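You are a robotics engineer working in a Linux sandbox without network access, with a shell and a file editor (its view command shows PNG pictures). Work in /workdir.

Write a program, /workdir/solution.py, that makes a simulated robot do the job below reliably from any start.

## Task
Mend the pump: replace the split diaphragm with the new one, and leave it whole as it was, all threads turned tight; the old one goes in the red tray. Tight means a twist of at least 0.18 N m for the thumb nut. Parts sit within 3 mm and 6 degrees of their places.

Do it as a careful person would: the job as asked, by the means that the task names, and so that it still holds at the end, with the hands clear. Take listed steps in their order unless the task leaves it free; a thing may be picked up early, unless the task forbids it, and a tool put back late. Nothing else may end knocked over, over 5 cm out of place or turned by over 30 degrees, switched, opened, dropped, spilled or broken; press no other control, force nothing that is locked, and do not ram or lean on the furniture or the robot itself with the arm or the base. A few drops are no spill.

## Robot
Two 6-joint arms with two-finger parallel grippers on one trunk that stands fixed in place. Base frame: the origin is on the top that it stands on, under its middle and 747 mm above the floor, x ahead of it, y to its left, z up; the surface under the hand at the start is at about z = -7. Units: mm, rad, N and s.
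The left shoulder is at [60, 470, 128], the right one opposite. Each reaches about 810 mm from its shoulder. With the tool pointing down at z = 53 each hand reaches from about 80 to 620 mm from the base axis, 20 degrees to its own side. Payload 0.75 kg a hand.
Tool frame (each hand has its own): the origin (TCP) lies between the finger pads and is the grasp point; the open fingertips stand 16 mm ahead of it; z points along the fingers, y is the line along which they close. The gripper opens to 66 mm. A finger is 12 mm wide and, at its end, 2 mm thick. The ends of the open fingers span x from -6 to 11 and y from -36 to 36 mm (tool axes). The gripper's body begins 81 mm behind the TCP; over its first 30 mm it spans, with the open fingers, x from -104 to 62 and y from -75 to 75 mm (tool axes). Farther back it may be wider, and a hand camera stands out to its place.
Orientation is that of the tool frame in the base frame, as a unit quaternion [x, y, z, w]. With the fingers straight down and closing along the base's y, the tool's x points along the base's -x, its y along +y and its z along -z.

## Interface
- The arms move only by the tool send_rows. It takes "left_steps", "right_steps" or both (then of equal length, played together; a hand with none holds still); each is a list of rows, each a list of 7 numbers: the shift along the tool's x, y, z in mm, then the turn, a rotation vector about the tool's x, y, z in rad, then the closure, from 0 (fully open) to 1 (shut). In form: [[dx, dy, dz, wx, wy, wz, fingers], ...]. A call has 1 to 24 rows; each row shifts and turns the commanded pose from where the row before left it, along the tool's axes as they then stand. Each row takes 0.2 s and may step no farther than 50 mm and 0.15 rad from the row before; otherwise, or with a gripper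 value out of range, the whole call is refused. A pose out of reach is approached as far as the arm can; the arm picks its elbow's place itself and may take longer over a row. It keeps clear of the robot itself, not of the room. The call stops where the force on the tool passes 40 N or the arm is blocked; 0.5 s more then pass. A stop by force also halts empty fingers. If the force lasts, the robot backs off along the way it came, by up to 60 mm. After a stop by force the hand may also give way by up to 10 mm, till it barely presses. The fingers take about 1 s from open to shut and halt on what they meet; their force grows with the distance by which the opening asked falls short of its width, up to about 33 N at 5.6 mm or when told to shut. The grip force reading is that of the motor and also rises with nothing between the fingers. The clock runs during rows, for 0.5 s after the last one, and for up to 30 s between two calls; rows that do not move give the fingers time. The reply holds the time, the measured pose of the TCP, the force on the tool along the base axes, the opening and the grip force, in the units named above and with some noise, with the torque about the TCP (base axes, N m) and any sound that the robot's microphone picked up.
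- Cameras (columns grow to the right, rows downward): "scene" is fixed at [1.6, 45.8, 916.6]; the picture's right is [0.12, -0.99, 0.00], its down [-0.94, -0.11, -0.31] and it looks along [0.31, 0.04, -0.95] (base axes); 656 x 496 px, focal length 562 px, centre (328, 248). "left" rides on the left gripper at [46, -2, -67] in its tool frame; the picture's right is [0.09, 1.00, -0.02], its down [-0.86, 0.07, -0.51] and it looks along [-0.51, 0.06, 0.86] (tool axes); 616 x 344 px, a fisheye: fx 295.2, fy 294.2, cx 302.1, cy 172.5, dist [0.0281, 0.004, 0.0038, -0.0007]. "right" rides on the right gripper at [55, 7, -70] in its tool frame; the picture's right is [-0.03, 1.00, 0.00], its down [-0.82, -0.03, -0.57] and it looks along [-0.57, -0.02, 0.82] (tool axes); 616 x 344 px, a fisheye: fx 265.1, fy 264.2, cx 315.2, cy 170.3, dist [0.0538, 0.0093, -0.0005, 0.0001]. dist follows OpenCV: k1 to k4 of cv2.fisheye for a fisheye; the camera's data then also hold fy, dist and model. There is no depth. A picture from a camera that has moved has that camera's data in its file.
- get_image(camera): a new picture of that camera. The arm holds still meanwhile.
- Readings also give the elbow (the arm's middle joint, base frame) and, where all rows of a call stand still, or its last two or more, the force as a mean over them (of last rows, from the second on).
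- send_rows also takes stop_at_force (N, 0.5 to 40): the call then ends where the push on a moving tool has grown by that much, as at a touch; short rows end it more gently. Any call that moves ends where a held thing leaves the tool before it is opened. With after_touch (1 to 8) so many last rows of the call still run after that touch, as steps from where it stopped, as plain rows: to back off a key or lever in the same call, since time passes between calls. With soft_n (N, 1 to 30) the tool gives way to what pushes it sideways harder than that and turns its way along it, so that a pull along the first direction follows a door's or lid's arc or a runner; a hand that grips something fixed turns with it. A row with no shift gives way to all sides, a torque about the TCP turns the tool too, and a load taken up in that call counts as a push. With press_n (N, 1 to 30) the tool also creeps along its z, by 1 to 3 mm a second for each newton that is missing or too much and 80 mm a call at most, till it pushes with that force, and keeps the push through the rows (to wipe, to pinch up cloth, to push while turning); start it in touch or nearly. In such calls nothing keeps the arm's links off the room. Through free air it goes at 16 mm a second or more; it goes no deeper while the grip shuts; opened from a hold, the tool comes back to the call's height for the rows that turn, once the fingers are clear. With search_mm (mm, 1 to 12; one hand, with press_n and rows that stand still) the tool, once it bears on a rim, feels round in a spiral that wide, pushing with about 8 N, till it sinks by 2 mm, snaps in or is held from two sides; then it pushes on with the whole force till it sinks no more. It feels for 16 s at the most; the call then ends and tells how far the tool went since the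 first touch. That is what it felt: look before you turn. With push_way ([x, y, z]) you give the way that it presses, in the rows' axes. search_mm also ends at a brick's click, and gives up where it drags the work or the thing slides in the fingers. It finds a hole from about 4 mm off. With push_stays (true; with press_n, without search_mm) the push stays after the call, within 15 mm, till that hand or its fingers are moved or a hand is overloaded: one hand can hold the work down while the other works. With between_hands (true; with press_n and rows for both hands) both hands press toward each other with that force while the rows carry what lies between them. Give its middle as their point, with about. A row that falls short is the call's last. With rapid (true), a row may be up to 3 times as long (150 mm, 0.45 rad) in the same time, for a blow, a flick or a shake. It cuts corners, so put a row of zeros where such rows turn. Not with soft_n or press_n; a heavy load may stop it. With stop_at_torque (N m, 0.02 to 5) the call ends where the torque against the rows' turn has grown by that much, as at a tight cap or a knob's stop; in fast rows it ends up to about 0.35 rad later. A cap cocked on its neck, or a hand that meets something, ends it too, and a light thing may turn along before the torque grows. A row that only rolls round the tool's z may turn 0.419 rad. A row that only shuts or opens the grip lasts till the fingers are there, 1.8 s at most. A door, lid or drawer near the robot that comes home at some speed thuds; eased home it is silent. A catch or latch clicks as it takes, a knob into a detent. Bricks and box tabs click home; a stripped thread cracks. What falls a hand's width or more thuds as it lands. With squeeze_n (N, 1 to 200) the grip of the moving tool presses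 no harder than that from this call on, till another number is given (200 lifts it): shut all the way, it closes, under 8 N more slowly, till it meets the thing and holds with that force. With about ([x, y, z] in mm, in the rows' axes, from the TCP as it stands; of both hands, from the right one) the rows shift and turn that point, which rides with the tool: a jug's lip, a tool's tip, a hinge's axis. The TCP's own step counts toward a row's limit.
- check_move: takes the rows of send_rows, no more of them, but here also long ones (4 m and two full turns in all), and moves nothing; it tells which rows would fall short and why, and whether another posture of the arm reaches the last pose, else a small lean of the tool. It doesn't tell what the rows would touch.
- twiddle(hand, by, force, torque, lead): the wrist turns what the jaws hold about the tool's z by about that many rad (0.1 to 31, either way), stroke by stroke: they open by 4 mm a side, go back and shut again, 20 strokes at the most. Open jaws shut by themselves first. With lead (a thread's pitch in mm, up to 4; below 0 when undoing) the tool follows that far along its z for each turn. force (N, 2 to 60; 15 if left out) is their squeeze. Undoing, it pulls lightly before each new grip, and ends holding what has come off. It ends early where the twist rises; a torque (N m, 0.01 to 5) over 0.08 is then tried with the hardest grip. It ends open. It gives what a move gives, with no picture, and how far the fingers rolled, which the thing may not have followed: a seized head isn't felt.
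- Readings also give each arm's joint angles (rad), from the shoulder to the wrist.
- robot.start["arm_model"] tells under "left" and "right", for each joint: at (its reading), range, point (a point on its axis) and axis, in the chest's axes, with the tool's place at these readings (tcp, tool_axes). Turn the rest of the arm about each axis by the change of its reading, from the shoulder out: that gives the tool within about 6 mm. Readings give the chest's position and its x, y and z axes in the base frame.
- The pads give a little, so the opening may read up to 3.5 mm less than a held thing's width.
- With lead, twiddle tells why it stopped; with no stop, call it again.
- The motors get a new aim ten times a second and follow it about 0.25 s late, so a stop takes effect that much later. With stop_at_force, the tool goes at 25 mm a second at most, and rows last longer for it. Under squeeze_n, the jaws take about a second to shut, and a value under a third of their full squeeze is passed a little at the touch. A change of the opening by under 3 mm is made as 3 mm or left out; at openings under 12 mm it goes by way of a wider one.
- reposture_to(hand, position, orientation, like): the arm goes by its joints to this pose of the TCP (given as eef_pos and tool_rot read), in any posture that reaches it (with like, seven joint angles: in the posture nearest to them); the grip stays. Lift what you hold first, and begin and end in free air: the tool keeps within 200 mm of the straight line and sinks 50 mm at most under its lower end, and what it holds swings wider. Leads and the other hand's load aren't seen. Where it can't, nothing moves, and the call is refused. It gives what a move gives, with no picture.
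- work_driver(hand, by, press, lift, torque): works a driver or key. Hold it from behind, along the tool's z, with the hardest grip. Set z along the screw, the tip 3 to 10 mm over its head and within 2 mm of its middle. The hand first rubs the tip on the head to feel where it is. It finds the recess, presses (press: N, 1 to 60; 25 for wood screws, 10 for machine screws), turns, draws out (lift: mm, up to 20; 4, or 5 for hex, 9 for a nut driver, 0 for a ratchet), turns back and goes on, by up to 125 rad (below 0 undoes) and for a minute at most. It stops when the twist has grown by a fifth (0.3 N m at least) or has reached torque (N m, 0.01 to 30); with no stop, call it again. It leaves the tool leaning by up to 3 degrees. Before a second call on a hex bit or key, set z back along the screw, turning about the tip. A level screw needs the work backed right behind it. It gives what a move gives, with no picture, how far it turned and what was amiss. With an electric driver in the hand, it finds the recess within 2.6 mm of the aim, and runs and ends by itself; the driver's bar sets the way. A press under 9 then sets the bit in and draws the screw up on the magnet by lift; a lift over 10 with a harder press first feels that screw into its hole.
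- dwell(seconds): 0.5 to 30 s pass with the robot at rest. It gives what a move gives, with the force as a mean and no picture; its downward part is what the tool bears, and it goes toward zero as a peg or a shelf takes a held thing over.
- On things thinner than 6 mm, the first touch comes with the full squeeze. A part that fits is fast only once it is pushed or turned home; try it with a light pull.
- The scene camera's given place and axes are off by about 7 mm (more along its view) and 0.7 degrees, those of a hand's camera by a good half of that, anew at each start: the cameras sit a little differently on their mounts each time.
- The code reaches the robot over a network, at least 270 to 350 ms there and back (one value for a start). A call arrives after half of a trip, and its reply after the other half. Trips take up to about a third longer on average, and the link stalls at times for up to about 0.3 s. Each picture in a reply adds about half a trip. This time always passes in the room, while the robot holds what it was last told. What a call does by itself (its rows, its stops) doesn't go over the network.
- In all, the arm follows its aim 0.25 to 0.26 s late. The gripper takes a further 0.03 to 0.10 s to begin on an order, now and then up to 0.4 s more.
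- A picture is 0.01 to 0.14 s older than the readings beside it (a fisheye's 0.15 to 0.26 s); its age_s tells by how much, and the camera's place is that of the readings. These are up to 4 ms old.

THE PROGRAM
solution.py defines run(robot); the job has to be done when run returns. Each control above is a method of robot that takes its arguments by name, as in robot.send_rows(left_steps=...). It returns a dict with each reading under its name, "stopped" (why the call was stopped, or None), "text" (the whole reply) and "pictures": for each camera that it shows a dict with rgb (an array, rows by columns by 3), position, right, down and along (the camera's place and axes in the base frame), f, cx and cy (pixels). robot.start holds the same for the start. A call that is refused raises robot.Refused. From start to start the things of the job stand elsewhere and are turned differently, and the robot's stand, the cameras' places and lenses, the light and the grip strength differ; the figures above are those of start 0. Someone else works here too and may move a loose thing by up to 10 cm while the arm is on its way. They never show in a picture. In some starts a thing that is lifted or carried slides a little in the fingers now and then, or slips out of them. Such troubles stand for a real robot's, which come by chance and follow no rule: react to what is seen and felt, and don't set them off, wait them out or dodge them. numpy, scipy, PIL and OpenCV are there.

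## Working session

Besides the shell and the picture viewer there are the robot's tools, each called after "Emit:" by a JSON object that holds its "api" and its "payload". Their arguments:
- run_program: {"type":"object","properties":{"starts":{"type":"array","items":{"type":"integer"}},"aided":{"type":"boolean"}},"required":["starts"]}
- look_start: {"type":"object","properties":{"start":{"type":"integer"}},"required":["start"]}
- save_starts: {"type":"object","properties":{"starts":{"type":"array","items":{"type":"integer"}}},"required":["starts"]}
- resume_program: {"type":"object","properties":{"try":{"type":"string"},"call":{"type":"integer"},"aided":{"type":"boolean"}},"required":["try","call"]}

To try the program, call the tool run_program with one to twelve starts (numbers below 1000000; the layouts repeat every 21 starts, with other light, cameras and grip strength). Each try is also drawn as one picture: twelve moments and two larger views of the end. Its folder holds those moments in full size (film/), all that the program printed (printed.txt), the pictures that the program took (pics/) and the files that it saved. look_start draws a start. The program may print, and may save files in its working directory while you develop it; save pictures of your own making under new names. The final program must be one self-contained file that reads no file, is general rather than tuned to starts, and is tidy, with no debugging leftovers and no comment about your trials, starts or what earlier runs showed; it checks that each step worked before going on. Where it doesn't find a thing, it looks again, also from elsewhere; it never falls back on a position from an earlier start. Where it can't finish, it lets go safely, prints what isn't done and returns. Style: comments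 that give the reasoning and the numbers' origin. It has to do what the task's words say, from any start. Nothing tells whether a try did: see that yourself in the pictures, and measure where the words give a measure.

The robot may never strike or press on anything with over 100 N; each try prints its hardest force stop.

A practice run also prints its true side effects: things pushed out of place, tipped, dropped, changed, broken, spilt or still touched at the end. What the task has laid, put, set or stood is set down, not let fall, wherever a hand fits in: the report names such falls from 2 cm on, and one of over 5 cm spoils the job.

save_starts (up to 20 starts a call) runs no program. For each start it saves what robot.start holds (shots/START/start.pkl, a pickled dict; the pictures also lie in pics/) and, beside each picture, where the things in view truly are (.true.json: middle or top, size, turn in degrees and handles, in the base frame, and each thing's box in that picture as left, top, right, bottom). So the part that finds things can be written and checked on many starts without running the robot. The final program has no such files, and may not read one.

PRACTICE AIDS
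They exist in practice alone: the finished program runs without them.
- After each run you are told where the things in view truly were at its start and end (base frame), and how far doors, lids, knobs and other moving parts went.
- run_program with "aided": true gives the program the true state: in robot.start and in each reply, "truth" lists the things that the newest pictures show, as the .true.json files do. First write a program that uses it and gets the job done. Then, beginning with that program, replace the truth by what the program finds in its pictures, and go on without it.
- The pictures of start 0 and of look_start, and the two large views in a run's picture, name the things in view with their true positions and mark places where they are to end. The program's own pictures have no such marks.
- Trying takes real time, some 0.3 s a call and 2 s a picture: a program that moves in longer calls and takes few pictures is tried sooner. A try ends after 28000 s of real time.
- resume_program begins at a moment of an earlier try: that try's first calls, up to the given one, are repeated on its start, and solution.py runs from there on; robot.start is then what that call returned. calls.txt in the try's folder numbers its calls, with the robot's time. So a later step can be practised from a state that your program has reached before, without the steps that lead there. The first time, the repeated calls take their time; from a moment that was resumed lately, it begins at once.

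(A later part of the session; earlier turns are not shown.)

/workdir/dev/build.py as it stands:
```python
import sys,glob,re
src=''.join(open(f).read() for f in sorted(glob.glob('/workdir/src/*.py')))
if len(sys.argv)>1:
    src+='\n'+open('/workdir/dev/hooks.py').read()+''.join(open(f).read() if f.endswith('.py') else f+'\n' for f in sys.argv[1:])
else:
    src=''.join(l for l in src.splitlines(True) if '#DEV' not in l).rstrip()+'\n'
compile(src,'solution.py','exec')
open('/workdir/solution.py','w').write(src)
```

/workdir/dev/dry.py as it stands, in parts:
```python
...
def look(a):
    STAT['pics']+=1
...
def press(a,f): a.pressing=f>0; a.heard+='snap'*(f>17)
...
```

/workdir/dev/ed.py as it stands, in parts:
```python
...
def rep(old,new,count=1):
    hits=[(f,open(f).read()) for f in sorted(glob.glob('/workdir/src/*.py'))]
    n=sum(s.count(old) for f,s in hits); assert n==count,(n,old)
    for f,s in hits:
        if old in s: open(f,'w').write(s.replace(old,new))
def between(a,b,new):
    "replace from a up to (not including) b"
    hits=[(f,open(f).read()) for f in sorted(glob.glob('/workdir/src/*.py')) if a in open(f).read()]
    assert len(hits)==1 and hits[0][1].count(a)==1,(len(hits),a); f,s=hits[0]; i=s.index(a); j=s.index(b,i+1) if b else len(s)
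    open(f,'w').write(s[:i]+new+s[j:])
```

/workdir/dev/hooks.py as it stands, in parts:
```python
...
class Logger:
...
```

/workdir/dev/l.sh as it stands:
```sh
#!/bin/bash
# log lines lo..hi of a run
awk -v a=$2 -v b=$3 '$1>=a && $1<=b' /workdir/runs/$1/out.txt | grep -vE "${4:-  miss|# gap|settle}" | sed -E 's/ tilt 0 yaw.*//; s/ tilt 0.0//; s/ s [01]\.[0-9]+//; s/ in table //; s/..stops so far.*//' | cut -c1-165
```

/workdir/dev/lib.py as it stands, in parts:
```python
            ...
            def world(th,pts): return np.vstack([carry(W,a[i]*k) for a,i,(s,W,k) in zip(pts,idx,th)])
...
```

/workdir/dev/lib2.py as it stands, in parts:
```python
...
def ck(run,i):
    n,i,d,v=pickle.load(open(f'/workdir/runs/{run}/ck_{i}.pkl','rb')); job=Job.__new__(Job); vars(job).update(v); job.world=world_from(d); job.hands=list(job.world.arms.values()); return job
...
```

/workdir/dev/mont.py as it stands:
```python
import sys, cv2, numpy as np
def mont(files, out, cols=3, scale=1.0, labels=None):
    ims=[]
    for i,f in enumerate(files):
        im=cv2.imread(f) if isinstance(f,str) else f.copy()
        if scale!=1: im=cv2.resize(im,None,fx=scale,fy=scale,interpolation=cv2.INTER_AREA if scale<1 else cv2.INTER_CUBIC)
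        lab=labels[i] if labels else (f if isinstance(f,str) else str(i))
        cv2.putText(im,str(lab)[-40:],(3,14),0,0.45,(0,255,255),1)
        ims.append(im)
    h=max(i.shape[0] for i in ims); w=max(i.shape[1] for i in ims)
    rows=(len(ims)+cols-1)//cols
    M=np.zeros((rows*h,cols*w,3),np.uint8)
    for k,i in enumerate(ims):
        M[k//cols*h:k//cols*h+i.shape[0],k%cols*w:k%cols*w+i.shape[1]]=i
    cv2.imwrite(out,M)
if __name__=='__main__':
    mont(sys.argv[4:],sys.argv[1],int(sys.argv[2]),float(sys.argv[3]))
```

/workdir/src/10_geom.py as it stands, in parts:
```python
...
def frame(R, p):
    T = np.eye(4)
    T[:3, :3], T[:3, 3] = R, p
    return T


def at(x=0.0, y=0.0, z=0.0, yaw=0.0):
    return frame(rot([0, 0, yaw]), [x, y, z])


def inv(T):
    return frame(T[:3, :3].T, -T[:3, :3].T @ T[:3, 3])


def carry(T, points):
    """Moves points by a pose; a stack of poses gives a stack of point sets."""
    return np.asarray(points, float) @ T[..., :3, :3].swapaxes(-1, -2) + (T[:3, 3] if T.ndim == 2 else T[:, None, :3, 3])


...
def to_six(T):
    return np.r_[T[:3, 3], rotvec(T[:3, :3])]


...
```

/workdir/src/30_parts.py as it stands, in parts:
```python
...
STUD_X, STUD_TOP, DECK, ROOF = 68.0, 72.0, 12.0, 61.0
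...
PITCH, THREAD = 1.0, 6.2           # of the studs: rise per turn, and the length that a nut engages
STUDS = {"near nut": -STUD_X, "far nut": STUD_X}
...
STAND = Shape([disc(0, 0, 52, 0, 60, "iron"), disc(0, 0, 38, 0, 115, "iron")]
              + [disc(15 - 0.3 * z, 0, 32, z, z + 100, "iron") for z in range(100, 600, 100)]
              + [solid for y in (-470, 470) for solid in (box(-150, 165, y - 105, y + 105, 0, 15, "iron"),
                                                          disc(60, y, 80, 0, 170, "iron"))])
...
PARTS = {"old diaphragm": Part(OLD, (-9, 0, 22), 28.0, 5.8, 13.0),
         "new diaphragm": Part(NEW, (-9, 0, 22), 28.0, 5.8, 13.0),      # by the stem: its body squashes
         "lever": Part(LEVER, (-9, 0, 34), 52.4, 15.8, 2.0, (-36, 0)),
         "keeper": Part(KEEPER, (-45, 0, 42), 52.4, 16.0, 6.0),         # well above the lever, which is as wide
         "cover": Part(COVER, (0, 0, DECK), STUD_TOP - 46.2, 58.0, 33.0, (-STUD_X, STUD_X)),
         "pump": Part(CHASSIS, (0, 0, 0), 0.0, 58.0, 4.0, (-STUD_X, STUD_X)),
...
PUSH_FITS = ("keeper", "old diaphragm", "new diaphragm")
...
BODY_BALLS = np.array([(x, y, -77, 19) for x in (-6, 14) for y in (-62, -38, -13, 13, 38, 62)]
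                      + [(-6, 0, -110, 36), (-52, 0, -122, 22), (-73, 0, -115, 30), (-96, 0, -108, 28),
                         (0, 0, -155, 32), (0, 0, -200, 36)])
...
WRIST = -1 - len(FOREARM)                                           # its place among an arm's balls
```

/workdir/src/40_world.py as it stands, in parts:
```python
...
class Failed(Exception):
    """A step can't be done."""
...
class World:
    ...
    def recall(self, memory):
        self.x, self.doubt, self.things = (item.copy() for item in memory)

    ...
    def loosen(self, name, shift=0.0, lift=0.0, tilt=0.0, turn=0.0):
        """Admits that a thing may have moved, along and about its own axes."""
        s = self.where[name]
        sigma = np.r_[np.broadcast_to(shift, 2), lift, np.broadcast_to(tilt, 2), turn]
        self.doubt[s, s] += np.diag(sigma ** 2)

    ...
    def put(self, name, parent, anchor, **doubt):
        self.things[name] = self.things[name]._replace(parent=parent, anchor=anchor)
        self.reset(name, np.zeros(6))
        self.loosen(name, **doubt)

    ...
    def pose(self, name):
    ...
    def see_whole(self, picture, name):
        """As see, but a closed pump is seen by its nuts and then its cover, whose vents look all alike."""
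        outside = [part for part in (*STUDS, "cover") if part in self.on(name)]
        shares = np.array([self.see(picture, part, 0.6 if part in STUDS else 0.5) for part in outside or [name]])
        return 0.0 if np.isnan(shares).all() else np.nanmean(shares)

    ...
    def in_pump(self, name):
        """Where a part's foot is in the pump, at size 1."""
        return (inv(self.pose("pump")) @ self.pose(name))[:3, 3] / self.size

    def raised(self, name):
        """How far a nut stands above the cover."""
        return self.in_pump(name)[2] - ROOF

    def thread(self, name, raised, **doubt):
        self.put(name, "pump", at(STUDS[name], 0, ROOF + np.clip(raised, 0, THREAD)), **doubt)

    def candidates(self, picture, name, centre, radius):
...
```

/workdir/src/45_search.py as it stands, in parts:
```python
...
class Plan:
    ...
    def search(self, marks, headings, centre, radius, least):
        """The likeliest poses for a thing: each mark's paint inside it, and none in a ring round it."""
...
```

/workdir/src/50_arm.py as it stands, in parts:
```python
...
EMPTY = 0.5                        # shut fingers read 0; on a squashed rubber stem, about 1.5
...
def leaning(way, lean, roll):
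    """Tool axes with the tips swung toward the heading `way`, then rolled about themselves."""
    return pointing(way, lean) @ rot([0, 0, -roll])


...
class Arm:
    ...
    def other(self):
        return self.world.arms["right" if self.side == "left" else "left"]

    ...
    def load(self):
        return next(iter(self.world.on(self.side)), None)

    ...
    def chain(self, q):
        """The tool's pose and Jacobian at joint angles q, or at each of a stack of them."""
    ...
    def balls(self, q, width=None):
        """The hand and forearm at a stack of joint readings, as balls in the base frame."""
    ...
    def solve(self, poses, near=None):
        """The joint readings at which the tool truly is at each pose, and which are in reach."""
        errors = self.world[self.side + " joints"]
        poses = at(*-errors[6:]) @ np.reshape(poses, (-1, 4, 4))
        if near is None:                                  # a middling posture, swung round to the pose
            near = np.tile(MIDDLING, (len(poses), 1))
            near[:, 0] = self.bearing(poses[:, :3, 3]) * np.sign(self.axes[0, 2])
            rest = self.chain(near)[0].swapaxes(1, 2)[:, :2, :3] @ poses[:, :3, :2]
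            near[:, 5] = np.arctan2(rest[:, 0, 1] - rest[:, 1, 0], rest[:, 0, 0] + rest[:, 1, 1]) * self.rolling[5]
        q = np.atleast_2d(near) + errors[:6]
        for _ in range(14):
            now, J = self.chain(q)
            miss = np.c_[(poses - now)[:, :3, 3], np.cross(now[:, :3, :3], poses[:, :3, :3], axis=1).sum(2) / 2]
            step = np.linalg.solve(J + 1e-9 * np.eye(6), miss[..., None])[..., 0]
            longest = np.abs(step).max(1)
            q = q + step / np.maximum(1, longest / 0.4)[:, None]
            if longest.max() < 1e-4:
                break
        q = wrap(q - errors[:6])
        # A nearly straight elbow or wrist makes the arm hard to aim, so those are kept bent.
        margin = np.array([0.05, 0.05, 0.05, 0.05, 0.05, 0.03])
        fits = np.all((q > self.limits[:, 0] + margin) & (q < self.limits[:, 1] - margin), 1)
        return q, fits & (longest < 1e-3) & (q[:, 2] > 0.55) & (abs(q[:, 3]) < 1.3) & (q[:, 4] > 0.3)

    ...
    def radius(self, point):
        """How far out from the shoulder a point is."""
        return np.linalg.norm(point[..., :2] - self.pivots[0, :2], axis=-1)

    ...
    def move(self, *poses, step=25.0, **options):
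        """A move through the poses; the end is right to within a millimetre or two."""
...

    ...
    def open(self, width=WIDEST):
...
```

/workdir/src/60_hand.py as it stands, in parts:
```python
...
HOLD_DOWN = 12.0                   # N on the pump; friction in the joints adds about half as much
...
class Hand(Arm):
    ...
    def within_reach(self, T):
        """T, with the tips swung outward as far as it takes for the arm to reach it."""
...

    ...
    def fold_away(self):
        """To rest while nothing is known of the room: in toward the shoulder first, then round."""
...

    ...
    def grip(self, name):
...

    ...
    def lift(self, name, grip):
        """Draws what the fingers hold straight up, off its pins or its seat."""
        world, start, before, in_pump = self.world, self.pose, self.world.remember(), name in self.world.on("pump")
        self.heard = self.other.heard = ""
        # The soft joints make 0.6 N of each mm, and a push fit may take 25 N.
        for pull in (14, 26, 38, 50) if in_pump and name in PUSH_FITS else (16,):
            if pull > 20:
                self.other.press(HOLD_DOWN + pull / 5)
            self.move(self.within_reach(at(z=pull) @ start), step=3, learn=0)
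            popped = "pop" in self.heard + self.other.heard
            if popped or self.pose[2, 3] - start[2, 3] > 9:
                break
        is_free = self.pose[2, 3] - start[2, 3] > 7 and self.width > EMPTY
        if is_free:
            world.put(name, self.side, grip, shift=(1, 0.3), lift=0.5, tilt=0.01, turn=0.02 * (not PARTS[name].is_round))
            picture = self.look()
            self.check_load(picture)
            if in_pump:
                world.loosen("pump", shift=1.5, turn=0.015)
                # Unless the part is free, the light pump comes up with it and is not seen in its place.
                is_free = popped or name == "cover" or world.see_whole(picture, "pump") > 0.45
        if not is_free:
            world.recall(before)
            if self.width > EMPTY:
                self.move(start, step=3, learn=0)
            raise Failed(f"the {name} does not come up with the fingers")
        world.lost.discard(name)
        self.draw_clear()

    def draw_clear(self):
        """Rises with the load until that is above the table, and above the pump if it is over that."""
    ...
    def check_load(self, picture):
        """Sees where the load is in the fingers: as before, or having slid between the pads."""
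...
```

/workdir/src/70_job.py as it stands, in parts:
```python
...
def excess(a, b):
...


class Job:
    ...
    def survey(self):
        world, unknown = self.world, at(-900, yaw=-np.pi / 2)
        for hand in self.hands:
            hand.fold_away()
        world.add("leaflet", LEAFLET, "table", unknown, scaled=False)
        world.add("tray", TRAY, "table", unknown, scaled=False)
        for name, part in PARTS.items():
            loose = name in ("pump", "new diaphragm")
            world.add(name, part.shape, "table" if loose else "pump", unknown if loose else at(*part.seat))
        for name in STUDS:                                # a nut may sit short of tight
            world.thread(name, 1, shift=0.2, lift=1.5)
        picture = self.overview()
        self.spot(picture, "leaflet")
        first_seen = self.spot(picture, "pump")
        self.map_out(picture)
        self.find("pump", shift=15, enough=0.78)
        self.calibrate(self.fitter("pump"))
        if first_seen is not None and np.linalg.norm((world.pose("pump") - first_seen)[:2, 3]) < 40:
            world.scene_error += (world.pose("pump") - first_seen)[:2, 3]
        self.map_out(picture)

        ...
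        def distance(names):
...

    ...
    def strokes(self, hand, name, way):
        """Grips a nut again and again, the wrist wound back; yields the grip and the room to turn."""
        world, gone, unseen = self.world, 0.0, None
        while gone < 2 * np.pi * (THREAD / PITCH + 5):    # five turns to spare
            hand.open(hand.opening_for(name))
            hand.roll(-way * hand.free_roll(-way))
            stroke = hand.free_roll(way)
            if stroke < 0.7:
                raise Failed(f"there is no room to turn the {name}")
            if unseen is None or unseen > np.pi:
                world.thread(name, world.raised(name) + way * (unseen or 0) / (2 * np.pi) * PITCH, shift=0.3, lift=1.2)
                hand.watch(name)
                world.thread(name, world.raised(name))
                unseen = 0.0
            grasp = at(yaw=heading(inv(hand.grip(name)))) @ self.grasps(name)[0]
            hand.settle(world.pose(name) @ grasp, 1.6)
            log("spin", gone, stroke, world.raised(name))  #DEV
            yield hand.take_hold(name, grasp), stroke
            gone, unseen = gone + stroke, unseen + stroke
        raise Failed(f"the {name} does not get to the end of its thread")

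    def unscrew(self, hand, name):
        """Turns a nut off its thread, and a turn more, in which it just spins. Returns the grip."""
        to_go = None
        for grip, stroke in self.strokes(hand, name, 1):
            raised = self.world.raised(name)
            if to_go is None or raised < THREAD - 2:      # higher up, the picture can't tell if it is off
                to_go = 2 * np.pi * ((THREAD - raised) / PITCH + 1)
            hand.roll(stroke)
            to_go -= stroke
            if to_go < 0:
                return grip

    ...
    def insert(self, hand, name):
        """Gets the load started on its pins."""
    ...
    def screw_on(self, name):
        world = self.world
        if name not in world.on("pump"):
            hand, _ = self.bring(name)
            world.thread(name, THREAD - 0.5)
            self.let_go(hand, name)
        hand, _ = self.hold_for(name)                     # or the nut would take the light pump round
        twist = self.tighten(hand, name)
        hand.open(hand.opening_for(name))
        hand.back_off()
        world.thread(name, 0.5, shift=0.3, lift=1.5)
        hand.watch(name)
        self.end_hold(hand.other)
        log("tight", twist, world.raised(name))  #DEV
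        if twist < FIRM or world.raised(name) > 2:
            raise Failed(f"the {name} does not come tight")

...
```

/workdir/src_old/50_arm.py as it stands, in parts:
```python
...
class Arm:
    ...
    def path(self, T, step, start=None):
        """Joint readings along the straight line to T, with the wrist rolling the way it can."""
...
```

```bash
cd /workdir && bash dev/l.sh 044_start4 159 172 | cut -c1-150; echo; bash dev/l.sh 045_start8 826 860 "  miss|# gap|settle|search" | cut -c1-150
```

```text
159 314.0s l move<lift 7 [323.2 136.8 100. ] F [ 2.3 -2.5 -3.3] Mz 0.01 w 24.5 hold 16.2  
160 315.4s l move<draw_clear 3 [323.  136.8 102.4] F [ 0.4 -0.1 -3.3] Mz -0.02 w 24.5 hold 16.2  
161    see near nut 0.30 |u| 2.2 at [322.9 137.   84. ] yaw 106.3 tilt 0.3 in left [ 0.3  0.  18.5] | err [-0.  -2.1  7.9]
161    see near nut 1.00 |u| 2.2 at [322.7 137.2  77.4] yaw 106.3 tilt 0.5 in left [ 0.   0.1 25.2] | err [-0.2 -1.7  1.3]
162 317.9s r press<back_off 5 [341.1  -3.2  92.5] F [4.8 5.9 3. ] Mz 0.08 w 0.0   
163 320.3s r move<back_off 8 [353.3 -17.9 153.6] F [6.4 6.7 1.7] Mz 0.02 w 0.0   
165 326.8s l go<set_down 24 [222.6  76.5 195.2] F [-0.1  1.9 -3.3] Mz 0.04 w 24.5   
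166 329.8s l go<set_down 11 [198.9  65.3 110.1] F [-1.   0.3  1.1] Mz 0.06 w 24.5   
167    see near nut 0.51 |u| 1.5 at [199.3  64.6  85.1] yaw -75.0 tilt 1.3 in left [ 0.   0.1 25.2] | err [-2.8  1.7  4. ] tilt 1 yaw 61.0
167    see near nut 1.00 |u| 0.7 at [199.3  65.   83.8] yaw -74.9 tilt 2.0 in left [ 0.6  0.1 26.5] | err [-2.7  1.8  2.7] tilt 1 yaw 61.0
167 # place [200.   66.   -2.7]
168 333.4s l move<set_down 11 [201.9  66.1  31.5] F [-2.1  2.1  0.6] Mz 0.01 w 24.5   
169 335.2s l sink<touch_down 5 [202.7  67.2  27. ] F [ 1.3 -0.1  1.3] Mz 0.02 w 24.5   
170 337.1s l sink<touch_down 5 [203.   67.8  24.4] F [-3.3  8.1 -0.5] Mz -0.06 w 24.5   
171 338.9s l sink<touch_down 5 [203.4  67.5  24.3] F [-2.1  2.8  5.3] Mz -0.02 w 24.5   
171 # ground 0.62
172 340.7s l press<set_down 5 [203.5  67.5  24.3] F [-0.1  2.6 -1.9] Mz 0.0 w 24.5   

828 1762.2s r move<hold_for 6 [179.1 154.3  74. ] F [-0.1 -0.4  0.8] Mz -0.02 w 0.0   
829 1764.1s r press<hold_for 5 [180.6 151.8  73.2] F [ 2.  17.2 19.3] Mz -0.08 w 0.0   
830 1765.5s l open<reach_for 2 [259.9 582.4 220.2] F [ 2.3  1.4 -0.8] Mz -0.01 w 39.1 hold 19.7  
831 1769.8s l go<reach_for 17 [290.3 103.8 135.6] F [-4.9  7.1 -3.6] Mz 0.02 w 39.1 hold 18.9  
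832    see near nut nan |u| 0.0 at [179.6 163.9  47.9] yaw -29.4 in pump [-67.1  -0.2  60.7] | err [ 3.6 -4.1 -1. ]
832    see far nut 0.78 |u| 1.8 at [292.2 103.9  53.5] yaw -28.7 in pump [68.   0.  66.7] | err [ 5.2 -4.1 -1.4]
832    see cover 0.20 |u| 1.4 at [236.6 134.4   2.5] yaw -28.6 in pump [ 0.   0.1 12. ] | err [ 6.6 -3.6 -0.5]
832    see near nut nan |u| 1.4 at [179.6 163.9  47.9] yaw -29.4 in pump [-67.1  -0.2  60.7] | err [ 3.6 -4.1 -1. ]
832    see far nut 0.79 |u| 0.6 at [292.2 103.9  53.5] yaw -28.0 in pump [68.   0.  66.7] | err [ 5.2 -4.1 -1.4]
832    see cover 0.19 |u| 0.8 at [236.3 133.8   2.5] yaw -27.9 in pump [ 0.   0.2 12. ] | err [ 6.3 -4.2 -0.5]
832    see near nut 0.00 |u| 0.0 at [299.7 233.9  47.9] yaw -93.4 in pump [-67.1  -0.2  60.7] | err [ 12.7 125.9  -7. ]
832    see far nut 0.78 |u| 1.0 at [292.3 104.1  53.5] yaw -93.4 in pump [68.   0.  66.7] | err [ 5.3 -3.9 -1.4]
832    see cover 0.02 |u| 0.1 at [296.2 167.4   2.5] yaw -93.3 in pump [ 0.   0.2 12. ] | err [66.2 29.4 -0.5]
832    see near nut 0.53 |u| 1.5 at [290.4  98.8  47.9] yaw -101.4 in pump [-67.1  -0.2  60.7] | err [ 3.4 -9.2 -7. ]
832    see far nut 0.00 |u| 0.0 at [265.7 -24.8  53.5] yaw -101.4 in pump [68.  -0.  66.7] | err [ -21.3 -132.8   -1.4]
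832    see cover 0.09 |u| 3.6 at [278.4  37.4   2.5] yaw -101.3 in pump [ 0.   0.2 12. ] | err [  48.4 -100.6   -0.5]
832 # FAILED the pump is not where it was
833 1774.2s l move<back_off 8 [290.7 102.5 193.1] F [-1.7  5.  -5.1] Mz 0.01 w 39.1 hold 20.3  
834 1776.1s r press<back_off 5 [180.  153.1  79. ] F [0.8 3.6 1.4] Mz -0.1 w 0.0   
835 1778.6s r move<back_off 8 [149.7 136.3 126.6] F [ 0.5  7.2 -2.1] Mz 0.11 w 0.0   
836 1780.3s l open<looks_at 2 [290.5 102.3 193.7] F [ 2.3 -2.9 -0.2] Mz -0.02 w 66.0   
837 1782.7s l go<views 7 [253.1 152.2 142.9] F [ 5.4 -5.9  1.1] Mz -0.11 w 66.0   
838    see near nut 0.63 |u| 0.9 at [180.5 165.1  47.9] yaw -29.7 in pump [-67.1  -0.2  60.7] | err [ 4.5 -2.9 -1. ]
838    see far nut 0.50 |u| 1.7 at [290.  102.8  53.5] yaw -29.7 in pump [68.   0.  66.7] | err [ 3.  -5.2 -1.4]
838    see cover 0.93 |u| 0.6 at [235.1 134.5   2.5] yaw -29.4 in pump [ 0.   0.2 12. ] | err [ 5.1 -3.5 -0.5]
838    see near nut 0.63 |u| 0.3 at [180.6 165.1  47.9] yaw -30.1 in pump [-67.1  -0.2  60.7] | err [ 4.6 -2.9 -1. ]
838    see far nut 0.49 |u| 1.4 at [289.7 102.1  53.5] yaw -30.1 in pump [68.   0.  66.7] | err [ 2.7 -5.9 -1.4]
838    see cover 0.93 |u| 0.6 at [235.1 134.5   2.5] yaw -29.4 in pump [ 0.   0.2 12. ] | err [ 5.1 -3.5 -0.5]
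838    see near nut 0.38 |u| 5.3 at [205.3 202.7  47.9] yaw -49.4 in pump [-67.1  -0.2  60.7] | err [29.3 34.7 -1. ]
838    see far nut 0.79 |u| 1.4 at [291.8 104.1  53.5] yaw -48.8 in pump [68.   0.  66.7] | err [ 4.8 -3.9 -1.4]
838    see cover 0.23 |u| 3.0 at [250.2 151.9   2.5] yaw -48.7 in pump [ 0.   0.2 12. ] | err [20.2 13.9 -0.5]
838 # team far nut left 46.18 31.65 2.36 0.0 0.55 [-56.   0.  69.]
838 # team far nut left 46.18 31.65 2.36 0.0 0.55 [-56.  -0.  69.]
839 1792.0s l go<rest 15 [260.7 580.8 223.7] F [5.6 3.8 3.2] Mz 0.02 w 66.0   
840 1793.3s r open<reach_for 2 [149.7 136.2 126.6] F [-0.4  5.2 -1.9] Mz 0.12 w 0.0   
841 1799.0s r go<reach_for 24 [147.9 137.6 137.3] F [ 0.3 17.7  1.1] Mz -0.12 w 0.0   
842 1802.1s r go<reach_for 11 [146.5 137.8 135.9] F [ 0.4 16.5  0.7] Mz -0.11 w 0.0   
843    see near nut 0.84 |u| 1.7 at [180.4 164.7  48. ] yaw -29.5 in pump [-67.1  -0.2  60.7] | err [ 4.4 -3.3 -1. ]
843    see far nut nan |u| 1.7 at [290.2 102.9  53.6] yaw -29.5 in pump [68.   0.  66.7] | err [ 3.2 -5.1 -1.3]
843    see cover 0.86 |u| 2.2 at [235.  134.3   2.6] yaw -29.3 in pump [ 0.   0.2 12. ] | err [ 5.  -3.7 -0.4]
844 1804.7s r move<reach_for 6 [165.4 152.7 120.3] F [-0.7 -4.5 -0.2] Mz -0.09 w 0.0   
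845    see near nut 0.72 |u| 0.7 at [180.4 164.7  47.9] yaw -29.4 in pump [-66.9  -0.2  60.5] | err [ 4.4 -3.3 -1. ]
845    see far nut nan |u| 0.7 at [290.1 103.1  53.6] yaw -29.4 in pump [68.   0.  66.7] | err [ 3.1 -4.9 -1.3]
845    see cover 0.84 |u| 3.0 at [234.9 134.5   2.7] yaw -29.2 in pump [ 0.   0.2 12. ] | err [ 4.9 -3.5 -0.3]
846 1808.4s r move<reach_for 10 [176.1 157.9  86. ] F [ -0.2 -10.2  -0.4] Mz 0.06 w 0.0   
850 1817.7s r move<hold_for 5 [175.8 158.1  73.7] F [ 0.4 -4.4 -3.7] Mz 0.1 w 0.0   
851 1819.6s r press<hold_for 5 [175.4 156.8  73.7] F [-1.  -4.5 12.7] Mz 0.18 w 0.0   
852 1821.3s l open<reach_for 2 [260.5 580.8 223.8] F [4.7 2.  2.1] Mz -0.03 w 39.1 hold 12.9  
853 1825.6s l go<reach_for 17 [288.2 104.9 135.1] F [-4.7  6.3 -3.2] Mz 0.05 w 39.1 hold 13.2  
854    see near nut nan |u| 0.0 at [180.4 164.8  47.9] yaw -29.4 in pump [-66.8  -0.2  60.4] | err [ 5.4 -2.2 -1. ] tilt 1 yaw 157.0
854    see far nut 0.88 |u| 1.2 at [291.8 102.7  53.7] yaw -29.3 in pump [68.   0.  66.7] | err [ 4.8 -4.3 -1.2] tilt 1 yaw -16.0
854    see cover 0.30 |u| 3.2 at [236.5 133.8   2.7] yaw -29.2 in pump [-0.   0.2 12. ] | err [ 6.5 -4.2 -0.3] tilt 1 yaw -29.0
854    see near nut nan |u| 3.2 at [180.4 164.8  47.9] yaw -29.4 in pump [-66.8  -0.2  60.4] | err [ 5.4 -2.2 -1. ] tilt 1 yaw 157.0
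854    see far nut 0.84 |u| 0.5 at [291.8 102.6  53.7] yaw -29.2 in pump [68.  -0.  66.7] | err [ 4.8 -4.4 -1.2] tilt 1 yaw -16.0
854    see cover 0.34 |u| 3.5 at [236.5 133.7   2.7] yaw -29.1 in pump [ 0.   0.2 12. ] | err [ 6.5 -4.3 -0.3] tilt 1 yaw -29.0
854    see near nut 0.51 |u| 1.6 at [296.1 106.9  47.9] yaw 46.6 in pump [-66.8  -0.2  60.4] | err [ 9.1 -0.1 -7. ] tilt 1 yaw -16.0
854    see far nut 0.05 |u| 0.3 at [382.3 198.5  53.7] yaw 46.6 in pump [68.   0.  66.7] | err [95.3 91.5 -1.2] tilt 1 yaw -16.0
854    see cover 0.09 |u| 4.0 at [338.7 152.5   2.7] yaw 46.8 in pump [ 0.   0.2 12. ] | err [108.7  14.5  -0.3] tilt 1 yaw -29.0
854    see near nut 0.48 |u| 0.7 at [292.8  98.   47.9] yaw -73.4 in pump [-66.8  -0.2  60.4] | err [ 5.8 -9.  -7. ] tilt 1 yaw -16.0
854    see far nut 0.06 |u| 0.1 at [328.9 -22.4  53.7] yaw -73.4 in pump [68.   0.  66.7] | err [  41.9 -129.4   -1.2] tilt 1 yaw -16.0
854    see cover 0.06 |u| 2.2 at [310.9  38.4   2.7] yaw -73.2 in pump [ 0.   0.2 12. ] | err [ 80.9 -99.6  -0.3] tilt 1 yaw -29.0
854    see near nut 0.11 |u| 3.5 at [171.3  52.2  47.9] yaw 22.6 in pump [-66.8  -0.2  60.4] | err [  -3.7 -114.8   -1. ] tilt 1 yaw 157.0
854    see far nut 0.86 |u| 1.2 at [291.8 102.5  53.7] yaw 22.6 in pump [68.  -0.  66.7] | err [ 4.8 -4.5 -1.2] tilt 1 yaw -16.0
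854    see cover 0.11 |u| 1.8 at [233.2  78.3   2.7] yaw 22.7 in pump [ 0.   0.2 12. ] | err [  3.2 -59.7  -0.3] tilt 1 yaw -29.0
855 1829.9s l move<reach_for 6 [292.8 104.2  90.8] F [ 0.7 -0.8  0.7] Mz -0.02 w 39.1 hold 13.8  
856    see near nut nan |u| 0.0 at [181.9 164.1  47.9] yaw -29.3 in pump [-66.8  -0.2  60.4] | err [ 6.9 -2.9 -1. ] tilt 1 yaw 157.0
856    see far nut 0.81 |u| 0.7 at [291.9 102.6  53.7] yaw -29.3 in pump [68.   0.  66.7] | err [ 4.9 -4.4 -1.2] tilt 1 yaw -16.0
856    see cover 0.18 |u| 1.7 at [236.6 133.8   2.7] yaw -29.2 in pump [-0.   0.2 12. ] | err [ 6.6 -4.2 -0.3] tilt 1 yaw -29.0
856    see near nut nan |u| 1.7 at [181.9 164.1  47.9] yaw -29.3 in pump [-66.8  -0.2  60.4] | err [ 6.9 -2.9 -1. ] tilt 1 yaw 157.0
856    see far nut 0.81 |u| 0.5 at [292.  102.6  53.7] yaw -29.3 in pump [68.   0.  66.7] | err [ 5.  -4.4 -1.2] tilt 1 yaw -16.0
856    see cover 0.19 |u| 1.2 at [236.7 133.7   2.7] yaw -29.1 in pump [-0.   0.2 12. ] | err [ 6.7 -4.3 -0.3] tilt 1 yaw -29.0
856    see near nut 0.24 |u| 1.6 at [294.7 107.3  47.9] yaw 42.7 in pump [-66.8  -0.2  60.4] | err [ 7.7  0.3 -7. ] tilt 1 yaw -16.0
856    see far nut 0.08 |u| 0.5 at [387.  192.8  53.7] yaw 42.7 in pump [68.  -0.  66.7] | err [100.   85.8  -1.2] tilt 1 yaw -16.0
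856    see cover 0.09 |u| 2.0 at [340.3 149.8   2.7] yaw 42.8 in pump [-0.   0.2 12. ] | err [110.3  11.8  -0.3] tilt 1 yaw -29.0
856    see near nut 0.24 |u| 0.6 at [294.6  98.1  47.9] yaw -57.3 in pump [-66.8  -0.2  60.4] | err [ 7.6 -8.9 -7. ] tilt 1 yaw -16.0
856    see far nut 0.13 |u| 1.3 at [362.7  -7.7  53.7] yaw -57.3 in pump [68.  -0.  66.7] | err [  75.7 -114.7   -1.2] tilt 1 yaw -16.0
856    see cover 0.12 |u| 1.5 at [328.5  45.8   2.7] yaw -57.2 in pump [-0.   0.2 12. ] | err [ 98.5 -92.2  -0.3] tilt 1 yaw -29.0
856 # FAILED the pump is not where it was
857 1834.6s l move<back_off 8 [290.7 103.  150.2] F [-2.4  3.4 -4.7] Mz 0.0 w 39.1 hold 12.4  
858 1836.5s r press<back_off 5 [174.9 156.3  74.5] F [-0.8 -8.9 -3.3] Mz 0.11 w 0.0   
859 1839.0s r move<back_off 8 [148.9 137.9 128.3] F [-0.1  3.3 -2.8] Mz 0.05 w 0.0   
860 1840.7s l open<looks_at 2 [290.8 102.9 150.7] F [-3.2  4.5 -5.1] Mz 0.0 w 66.0   
```

```bash
cd /workdir && python3 dev/mont.py view/a.jpg 2 0.8 runs/045_start8/ov/{0832,0838,0854,0856}.jpg; bash dev/l.sh 045_start8 861 900 "  miss|# gap|settle|search|near nut" | cut -c1-150 | grep -E "see cover|spin|press" | head -30
```

```text
862    see cover 0.89 |u| 3.7 at [235.1 133.6   2.6] yaw -28.1 in pump [-0.2  0.1 12. ] | err [ 5.1 -3.4 -0.3]
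866    see cover 0.88 |u| 1.2 at [235.  133.6   2.7] yaw -28.2 in pump [-0.2  0.1 12. ] | err [ 5.  -3.4 -0.3]
868    see cover 0.78 |u| 1.2 at [234.9 133.6   2.7] yaw -28.2 in pump [-0.2  0.1 12. ] | err [ 4.9 -3.4 -0.2]
871 1864.1s r press<hold_for 5 [175.6 153.4  74.7] F [ 1.3 12.3 16.9] Mz 0.18 w 0.0   
874    see cover 0.71 |u| 3.8 at [235.  132.7   2.7] yaw -27.7 in pump [-0.4  0.  12. ] | err [ 5.  -4.3 -0.2] tilt 1 yaw -28.0
876    see cover 0.63 |u| 3.5 at [235.  132.7   2.7] yaw -27.7 in pump [-0.5 -0.  12. ] | err [ 5.  -4.3 -0.2]
881    see cover 0.83 |u| 2.9 at [234.8 132.7   2.7] yaw -27.6 in pump [-0.5 -0.  12. ] | err [ 4.8 -4.3 -0.2]
882 # spin 0.0 4.6 6.2
887    see cover 0.81 |u| 2.4 at [234.6 132.    2.7] yaw -27.4 in pump [-0.6 -0.  12. ] | err [ 4.6 -4.  -0.2]
888 # spin 4.6 4.6 6.06
893    see cover 0.80 |u| 2.7 at [234.4 131.7   2.7] yaw -27.4 in pump [-0.6  0.  12. ] | err [ 4.4 -4.3 -0.2]
893 # spin 9.2 4.6 5.43
898    see cover 0.84 |u| 2.5 at [234.3 131.3   2.7] yaw -27.5 in pump [-0.6  0.  12. ] | err [ 4.3 -3.7 -0.2]
898 # spin 13.8 4.6 4.7
```

View /workdir/view/a.jpg

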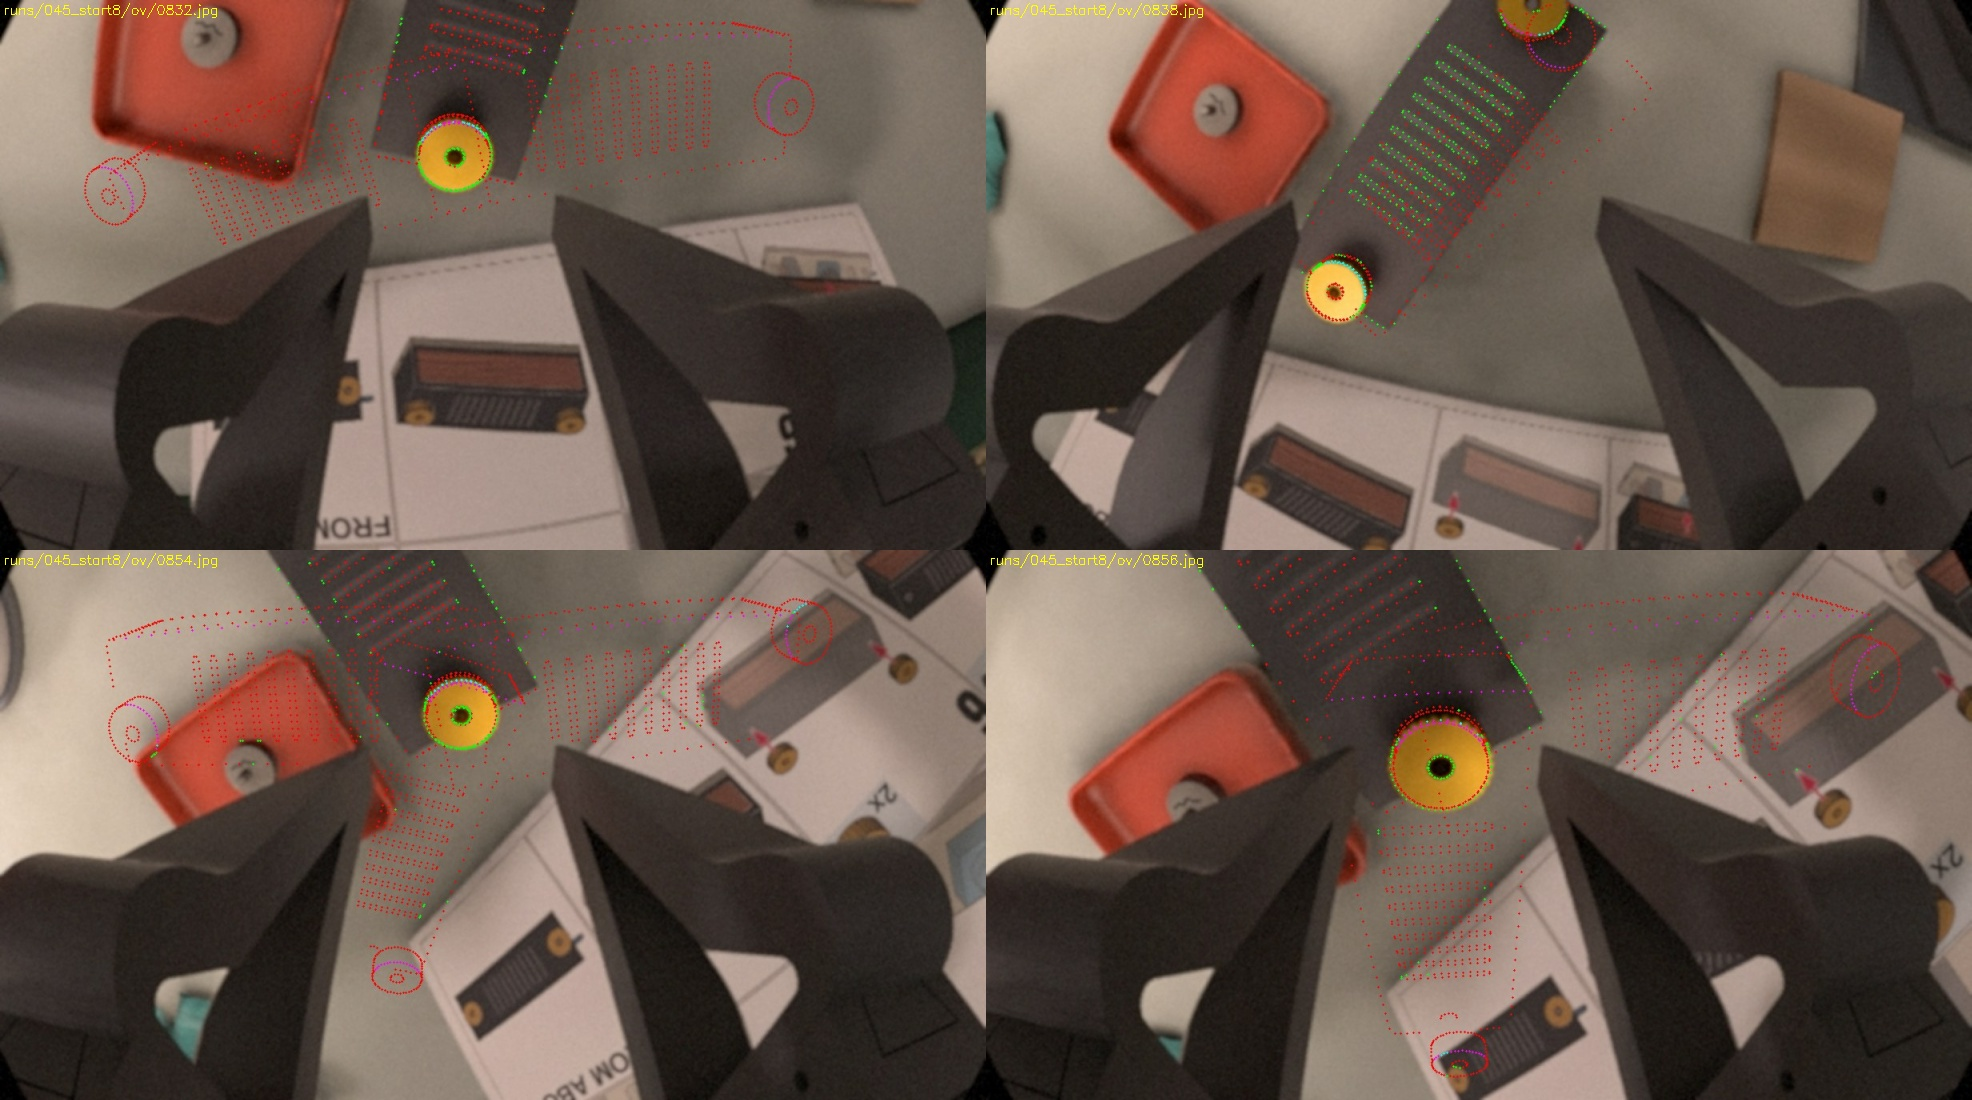

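```bash
cd /workdir && cat > dev/p_reach.py <<'E'
def run(robot):
    global WORLD
    job=Job(Logger(robot)); WORLD=job.world
    for h in job.hands: h.fold_away()
    h=job.hands[0]; out=[]
    T0=h.chain(h.aim)[0]
    for b in (0.3,-0.5,-1.3,-2.0):
      for z in (20,70,150):
        for lean in (-0.3,0,0.35):
          for roll in np.radians([-170,-135,-90,-45,0,45,90,135,170]):
            if b!=-0.5 and (roll<0 or lean): continue
            rs=np.arange(300,90,-10); Ts=[frame(leaning(b,lean,roll),[*(h.pivots[0,:2]+r*np.array([np.cos(b),np.sin(b)])),z]) for r in rs]
            mid=frame(leaning(b/2,0,roll/2),[*(h.pivots[0,:2]+330*np.array([np.cos(b/2),np.sin(b/2)])),200])
            rows=[]; last=T0
            for T in [mid]+Ts: rows.append(np.r_[to_six(inv(last)@T),0.7].tolist()); last=T
            try: t=robot.check_move(left_steps=rows)['text']
            except robot.Refused as e: t='REF '+str(e)
            out.append((b,z,lean,roll,t))
    pickle.dump(out,open('reach.pkl','wb'))
E
python3 dev/build.py dev/p_reach.py
```

```text
(no output)
```

Emit:
{"api": "run_program", "payload": {"starts": [2], "aided": true}}

```text
start 2: the program ran to its end; ended at 56 s after 129 calls; force stops 0; side effects: none; picture: runs/046_start2/film.png
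truly, at the start (base frame, mm): 
truly, at the end (base frame, mm):
```

```bash
cd /workdir && python3 - <<'E'
import pickle,glob,re,numpy as np
o=pickle.load(open(sorted(glob.glob('runs/*/reach.pkl'))[-1],'rb'))
print(o[0][4][:900]); last=None
for b,z,l,r,t in o:
    if (b,z,l)!=last: print('\n',b,z,l,end=': '); last=(b,z,l)
    m=re.search(r'row (\d+): ([^;]*)',t)
    print(f"{np.degrees(r):.0f}:{(320-10*int(m[1])) if m else '-'}{m[2].split()[-1][:4] if m else ''}",end=' ')
E
```

```text
left hand would fall short: row 19, 20, 21, 22 (row 19: the arm would meet the robot's body; short by 6.0 mm and 0.0 rad; no clear posture reaches the last pose from here)

 0.3 20 0: 0:130body 45:170body 90:170body 135:160body 170:150body 
 0.3 70 0: 0:120body 45:150body 90:150body 135:140body 170:120body 
 0.3 150 0: 0:- 45:- 90:- 135:- 170:- 
 -0.5 20 -0.3: -170:110body -135:140body -90:150body -45:150body 0:110body 45:150body 90:150body 135:150body 170:120body 
 -0.5 20 0: -170:150body -135:160body -90:170body -45:170body 0:130body 45:160body 90:170body 135:170body 170:150body 
 -0.5 20 0.35: -170:250body -135:200body -90:210body -45:190body 0:190body 45:180body 90:210body 135:200body 170:250body 
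 -0.5 70 -0.3: -170:110body -135:130body -90:150body -45:140body 0:120body 45:140body 90:150body 135:140body 170:120body 
 -0.5 70 0: -170:120body -135:140body -90:150body -45:150body 0:120body 45:140body 90:150body 135:150body 170:120body 
 -0.5 70 0.35: -170:160body -135:160body -90:170body -45:160body 0:120body 45:160body 90:170body 135:170body 170:170body 
 -0.5 150 -0.3: -170:- -135:- -90:- -45:- 0:- 45:- 90:- 135:- 170:- 
 -0.5 150 0: -170:- -135:- -90:- -45:- 0:- 45:- 90:- 135:- 170:- 
 -0.5 150 0.35: -170:- -135:- -90:- -45:- 0:- 45:- 90:- 135:- 170:- 
 -1.3 20 0: 0:130body 45:160body 90:160body 135:160body 170:150body 
 -1.3 70 0: 0:110body 45:140body 90:150body 135:140body 170:120body 
 -1.3 150 0: 0:- 45:- 90:- 135:- 170:- 
 -2.0 20 0: 0:160body 45:170body 90:170body 135:170body 170:150body 
 -2.0 70 0: 0:120body 45:150body 90:160body 135:150body 170:120body 
 -2.0 150 0: 0:- 45:- 90:- 135:- 170:- 
```

```bash
cd /workdir/dev && cat > t.py <<'E'
from lib2 import *
import re
o=pickle.load(open('/workdir/runs/046_start2/reach.pkl','rb'))
job=ck('045_start5',3); h=job.hands[0]; w=job.world; w.x[w.where['left joints']]=0
R=[]
for b,z,l,roll,t in o:
    m=re.search(r'row (\d+): ([^;]*); short by ([\d.]+)',t)
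    if not m: continue
    r=320-10*int(m[1])+float(m[3])
    T=frame(leaning(b,l,roll),[*(h.pivots[0,:2]+r*np.array([np.cos(b),np.sin(b)])),z])
    q,ok=h.solve(T); B=h.balls(q,66)[0][:WRIST+1]
    d=np.linalg.norm(B[:,:2]-h.pivots[0,:2],axis=1)-B[:,3]; low=B[:,2]-B[:,3]<175
    R.append((b,z,l,np.degrees(roll),r,(STAND.distance(B[:,:3])-B[:,3]).min(),d[low].min(),q[0,2],ok[0]))
R=np.array(R); print(R[np.argsort(-R[:,5])][:16]); print(h.limits, np.percentile(R[:,5],[10,50,90]))
E
python3 t.py
```

```text
[[  -0.5    70.     -0.3   -45.    151.     28.11  108.03    2.49    1.  ]
 [  -0.5    70.     -0.3   135.    149.     27.49  106.46    2.5     1.  ]
 [  -2.     20.      0.     45.    175.     26.9   106.92    2.67    1.  ]
 [  -0.5    20.      0.35  -90.    218.     25.38  113.42    2.77    1.  ]
 [  -0.5    20.      0.35   90.    218.     25.38  113.42    2.77    1.  ]
 [  -0.5    70.     -0.3    45.    148.     25.24  105.15    2.5     1.  ]
 [  -0.5    20.      0.35    0.    202.     24.83   97.42    2.82    1.  ]
 [  -0.5    20.      0.     45.    172.     24.08  104.03    2.68    1.  ]
 [  -0.5    20.      0.35 -170.    256.     23.3   103.22    2.65    1.  ]
 [  -0.5    20.      0.35  170.    255.     22.32  102.23    2.66    1.  ]
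 [  -0.5    70.     -0.3  -135.    143.     21.63  101.32    2.52    1.  ]
 [  -0.5    20.      0.35 -135.    211.     21.48  101.43    2.79    1.  ]
 [  -0.5    70.     -0.3    90.    156.     20.76  100.67    2.48    1.  ]
 [  -0.5    70.     -0.3   -90.    156.     20.76  100.67    2.48    1.  ]
 [   0.3    20.      0.     45.    175.     20.3   106.92    2.67    1.  ]
 [  -1.3    20.      0.     45.    169.     16.75  101.15    2.69    1.  ]]
[[-3.05  3.05]
 [-1.82  1.22]
 [ 0.03  3.11]
 [-3.05  3.05]
 [-1.83  2.2 ]
 [-3.05  3.05]] [-39.13   2.57  23.01]
```

```bash
cd /workdir && cat dev/ed.py && cp -r src bak/src_045 && cat > /tmp/e.py <<'E'
import sys; sys.path.insert(0,'/workdir/dev')
from ed import *
rep('''        return q, fits & (longest < 1e-3)''','''        # The robot lets the gripper's rail come no nearer to the shoulder, as check_move tells.
        rail = carry(poses, BODY_BALLS[:12, :3])
        fits &= np.all((self.radius(rail) > 132) | (rail[..., 2] > 220), 1)
        return q, fits & (longest < 1e-3)''')
rep('''    def thread(self, name, raised, **doubt):
        self.put(name, "pump", at(STUDS[name], 0, ROOF + np.clip(raised, 0, THREAD)), **doubt)
''','''    def thread(self, name, raised, lift):
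        """Takes a nut to be on its stud, so far raised, give or take lift. Loose, it rides on the thread."""
        self.put(name, "pump", at(STUDS[name], 0, ROOF + np.clip(raised, 0, THREAD + PITCH)), shift=0.3, lift=lift)
''')
rep('world.thread(name, 1, shift=0.2, lift=1.5)','world.thread(name, 1, 1.5)')
rep('/ (2 * np.pi) * PITCH, shift=0.3, lift=1.2)','/ (2 * np.pi) * PITCH, 1.2)')
rep('world.thread(name, world.raised(name))','world.thread(name, world.raised(name), 0.7)')
rep('world.thread(name, THREAD - 0.5)','world.thread(name, THREAD, 1.0)')
rep('world.thread(name, 0.5, shift=0.3, lift=1.5)','world.thread(name, 0.5, 1.5)')
rep('((THREAD - raised) / PITCH + 1)','(excess(THREAD, raised) / PITCH + 1)')
between('''        for pull in (14, 26, 38, 50)''','''        world.lost.discard(name)
        self.draw_clear()''','''        for pull in (25,) if not in_pump else (14, 26, 38, 50) if name in PUSH_FITS else (16,):
            if pull > 25 and "pop" not in self.heard + self.other.heard:
                self.other.press(HOLD_DOWN + pull / 5)
            self.move(self.within_reach(at(z=pull) @ start), step=3, learn=0)
            if self.pose[2, 3] - start[2, 3] > 9:
                break
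        is_free, slid = self.pose[2, 3] - start[2, 3] > 7 and self.width > EMPTY, 0.0
        if is_free:
            world.put(name, self.side, grip, shift=(1, 0.3), lift=0.5, tilt=0.01, turn=0.02 * (not PARTS[name].is_round))
            picture = self.look()
            self.check_load(picture)
            # What has slid toward the tips is taken afresh, unless it would not find its pins again.
            slid = (self.grip(name) - grip)[2, 3]
            is_free = slid < 4 or in_pump and world.in_pump(name)[2] > PARTS[name].entry
            if in_pump and is_free:
                world.loosen("pump", shift=1.5, turn=0.015)
                # Unless the part is free, the light pump comes up with it and is not seen in its place.
                is_free = "pop" in self.heard + self.other.heard or name == "cover" or world.see_whole(picture, "pump") > 0.45
        if not is_free:
            world.recall(before)
            if self.width > EMPTY:
                self.move(at(z=max(slid, 0)) @ start, step=3, learn=0)
            raise Failed(f"the {name} does not come up with the fingers")
''')
E
python3 /tmp/e.py; sed -n '/def lift/,/def draw_clear/p' src/60_hand.py | tail -12
```

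```text
import glob
def rep(old,new,count=1):
    hits=[(f,open(f).read()) for f in sorted(glob.glob('/workdir/src/*.py'))]
    n=sum(s.count(old) for f,s in hits); assert n==count,(n,old)
    for f,s in hits:
        if old in s: open(f,'w').write(s.replace(old,new))
def between(a,b,new):
    "replace from a up to (not including) b"
    hits=[(f,open(f).read()) for f in sorted(glob.glob('/workdir/src/*.py')) if a in open(f).read()]
    assert len(hits)==1 and hits[0][1].count(a)==1,(len(hits),a); f,s=hits[0]; i=s.index(a); j=s.index(b,i+1) if b else len(s)
    open(f,'w').write(s[:i]+new+s[j:])
                world.loosen("pump", shift=1.5, turn=0.015)
                # Unless the part is free, the light pump comes up with it and is not seen in its place.
                is_free = "pop" in self.heard + self.other.heard or name == "cover" or world.see_whole(picture, "pump") > 0.45
        if not is_free:
            world.recall(before)
            if self.width > EMPTY:
                self.move(at(z=max(slid, 0)) @ start, step=3, learn=0)
            raise Failed(f"the {name} does not come up with the fingers")
        world.lost.discard(name)
        self.draw_clear()

    def draw_clear(self):
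```

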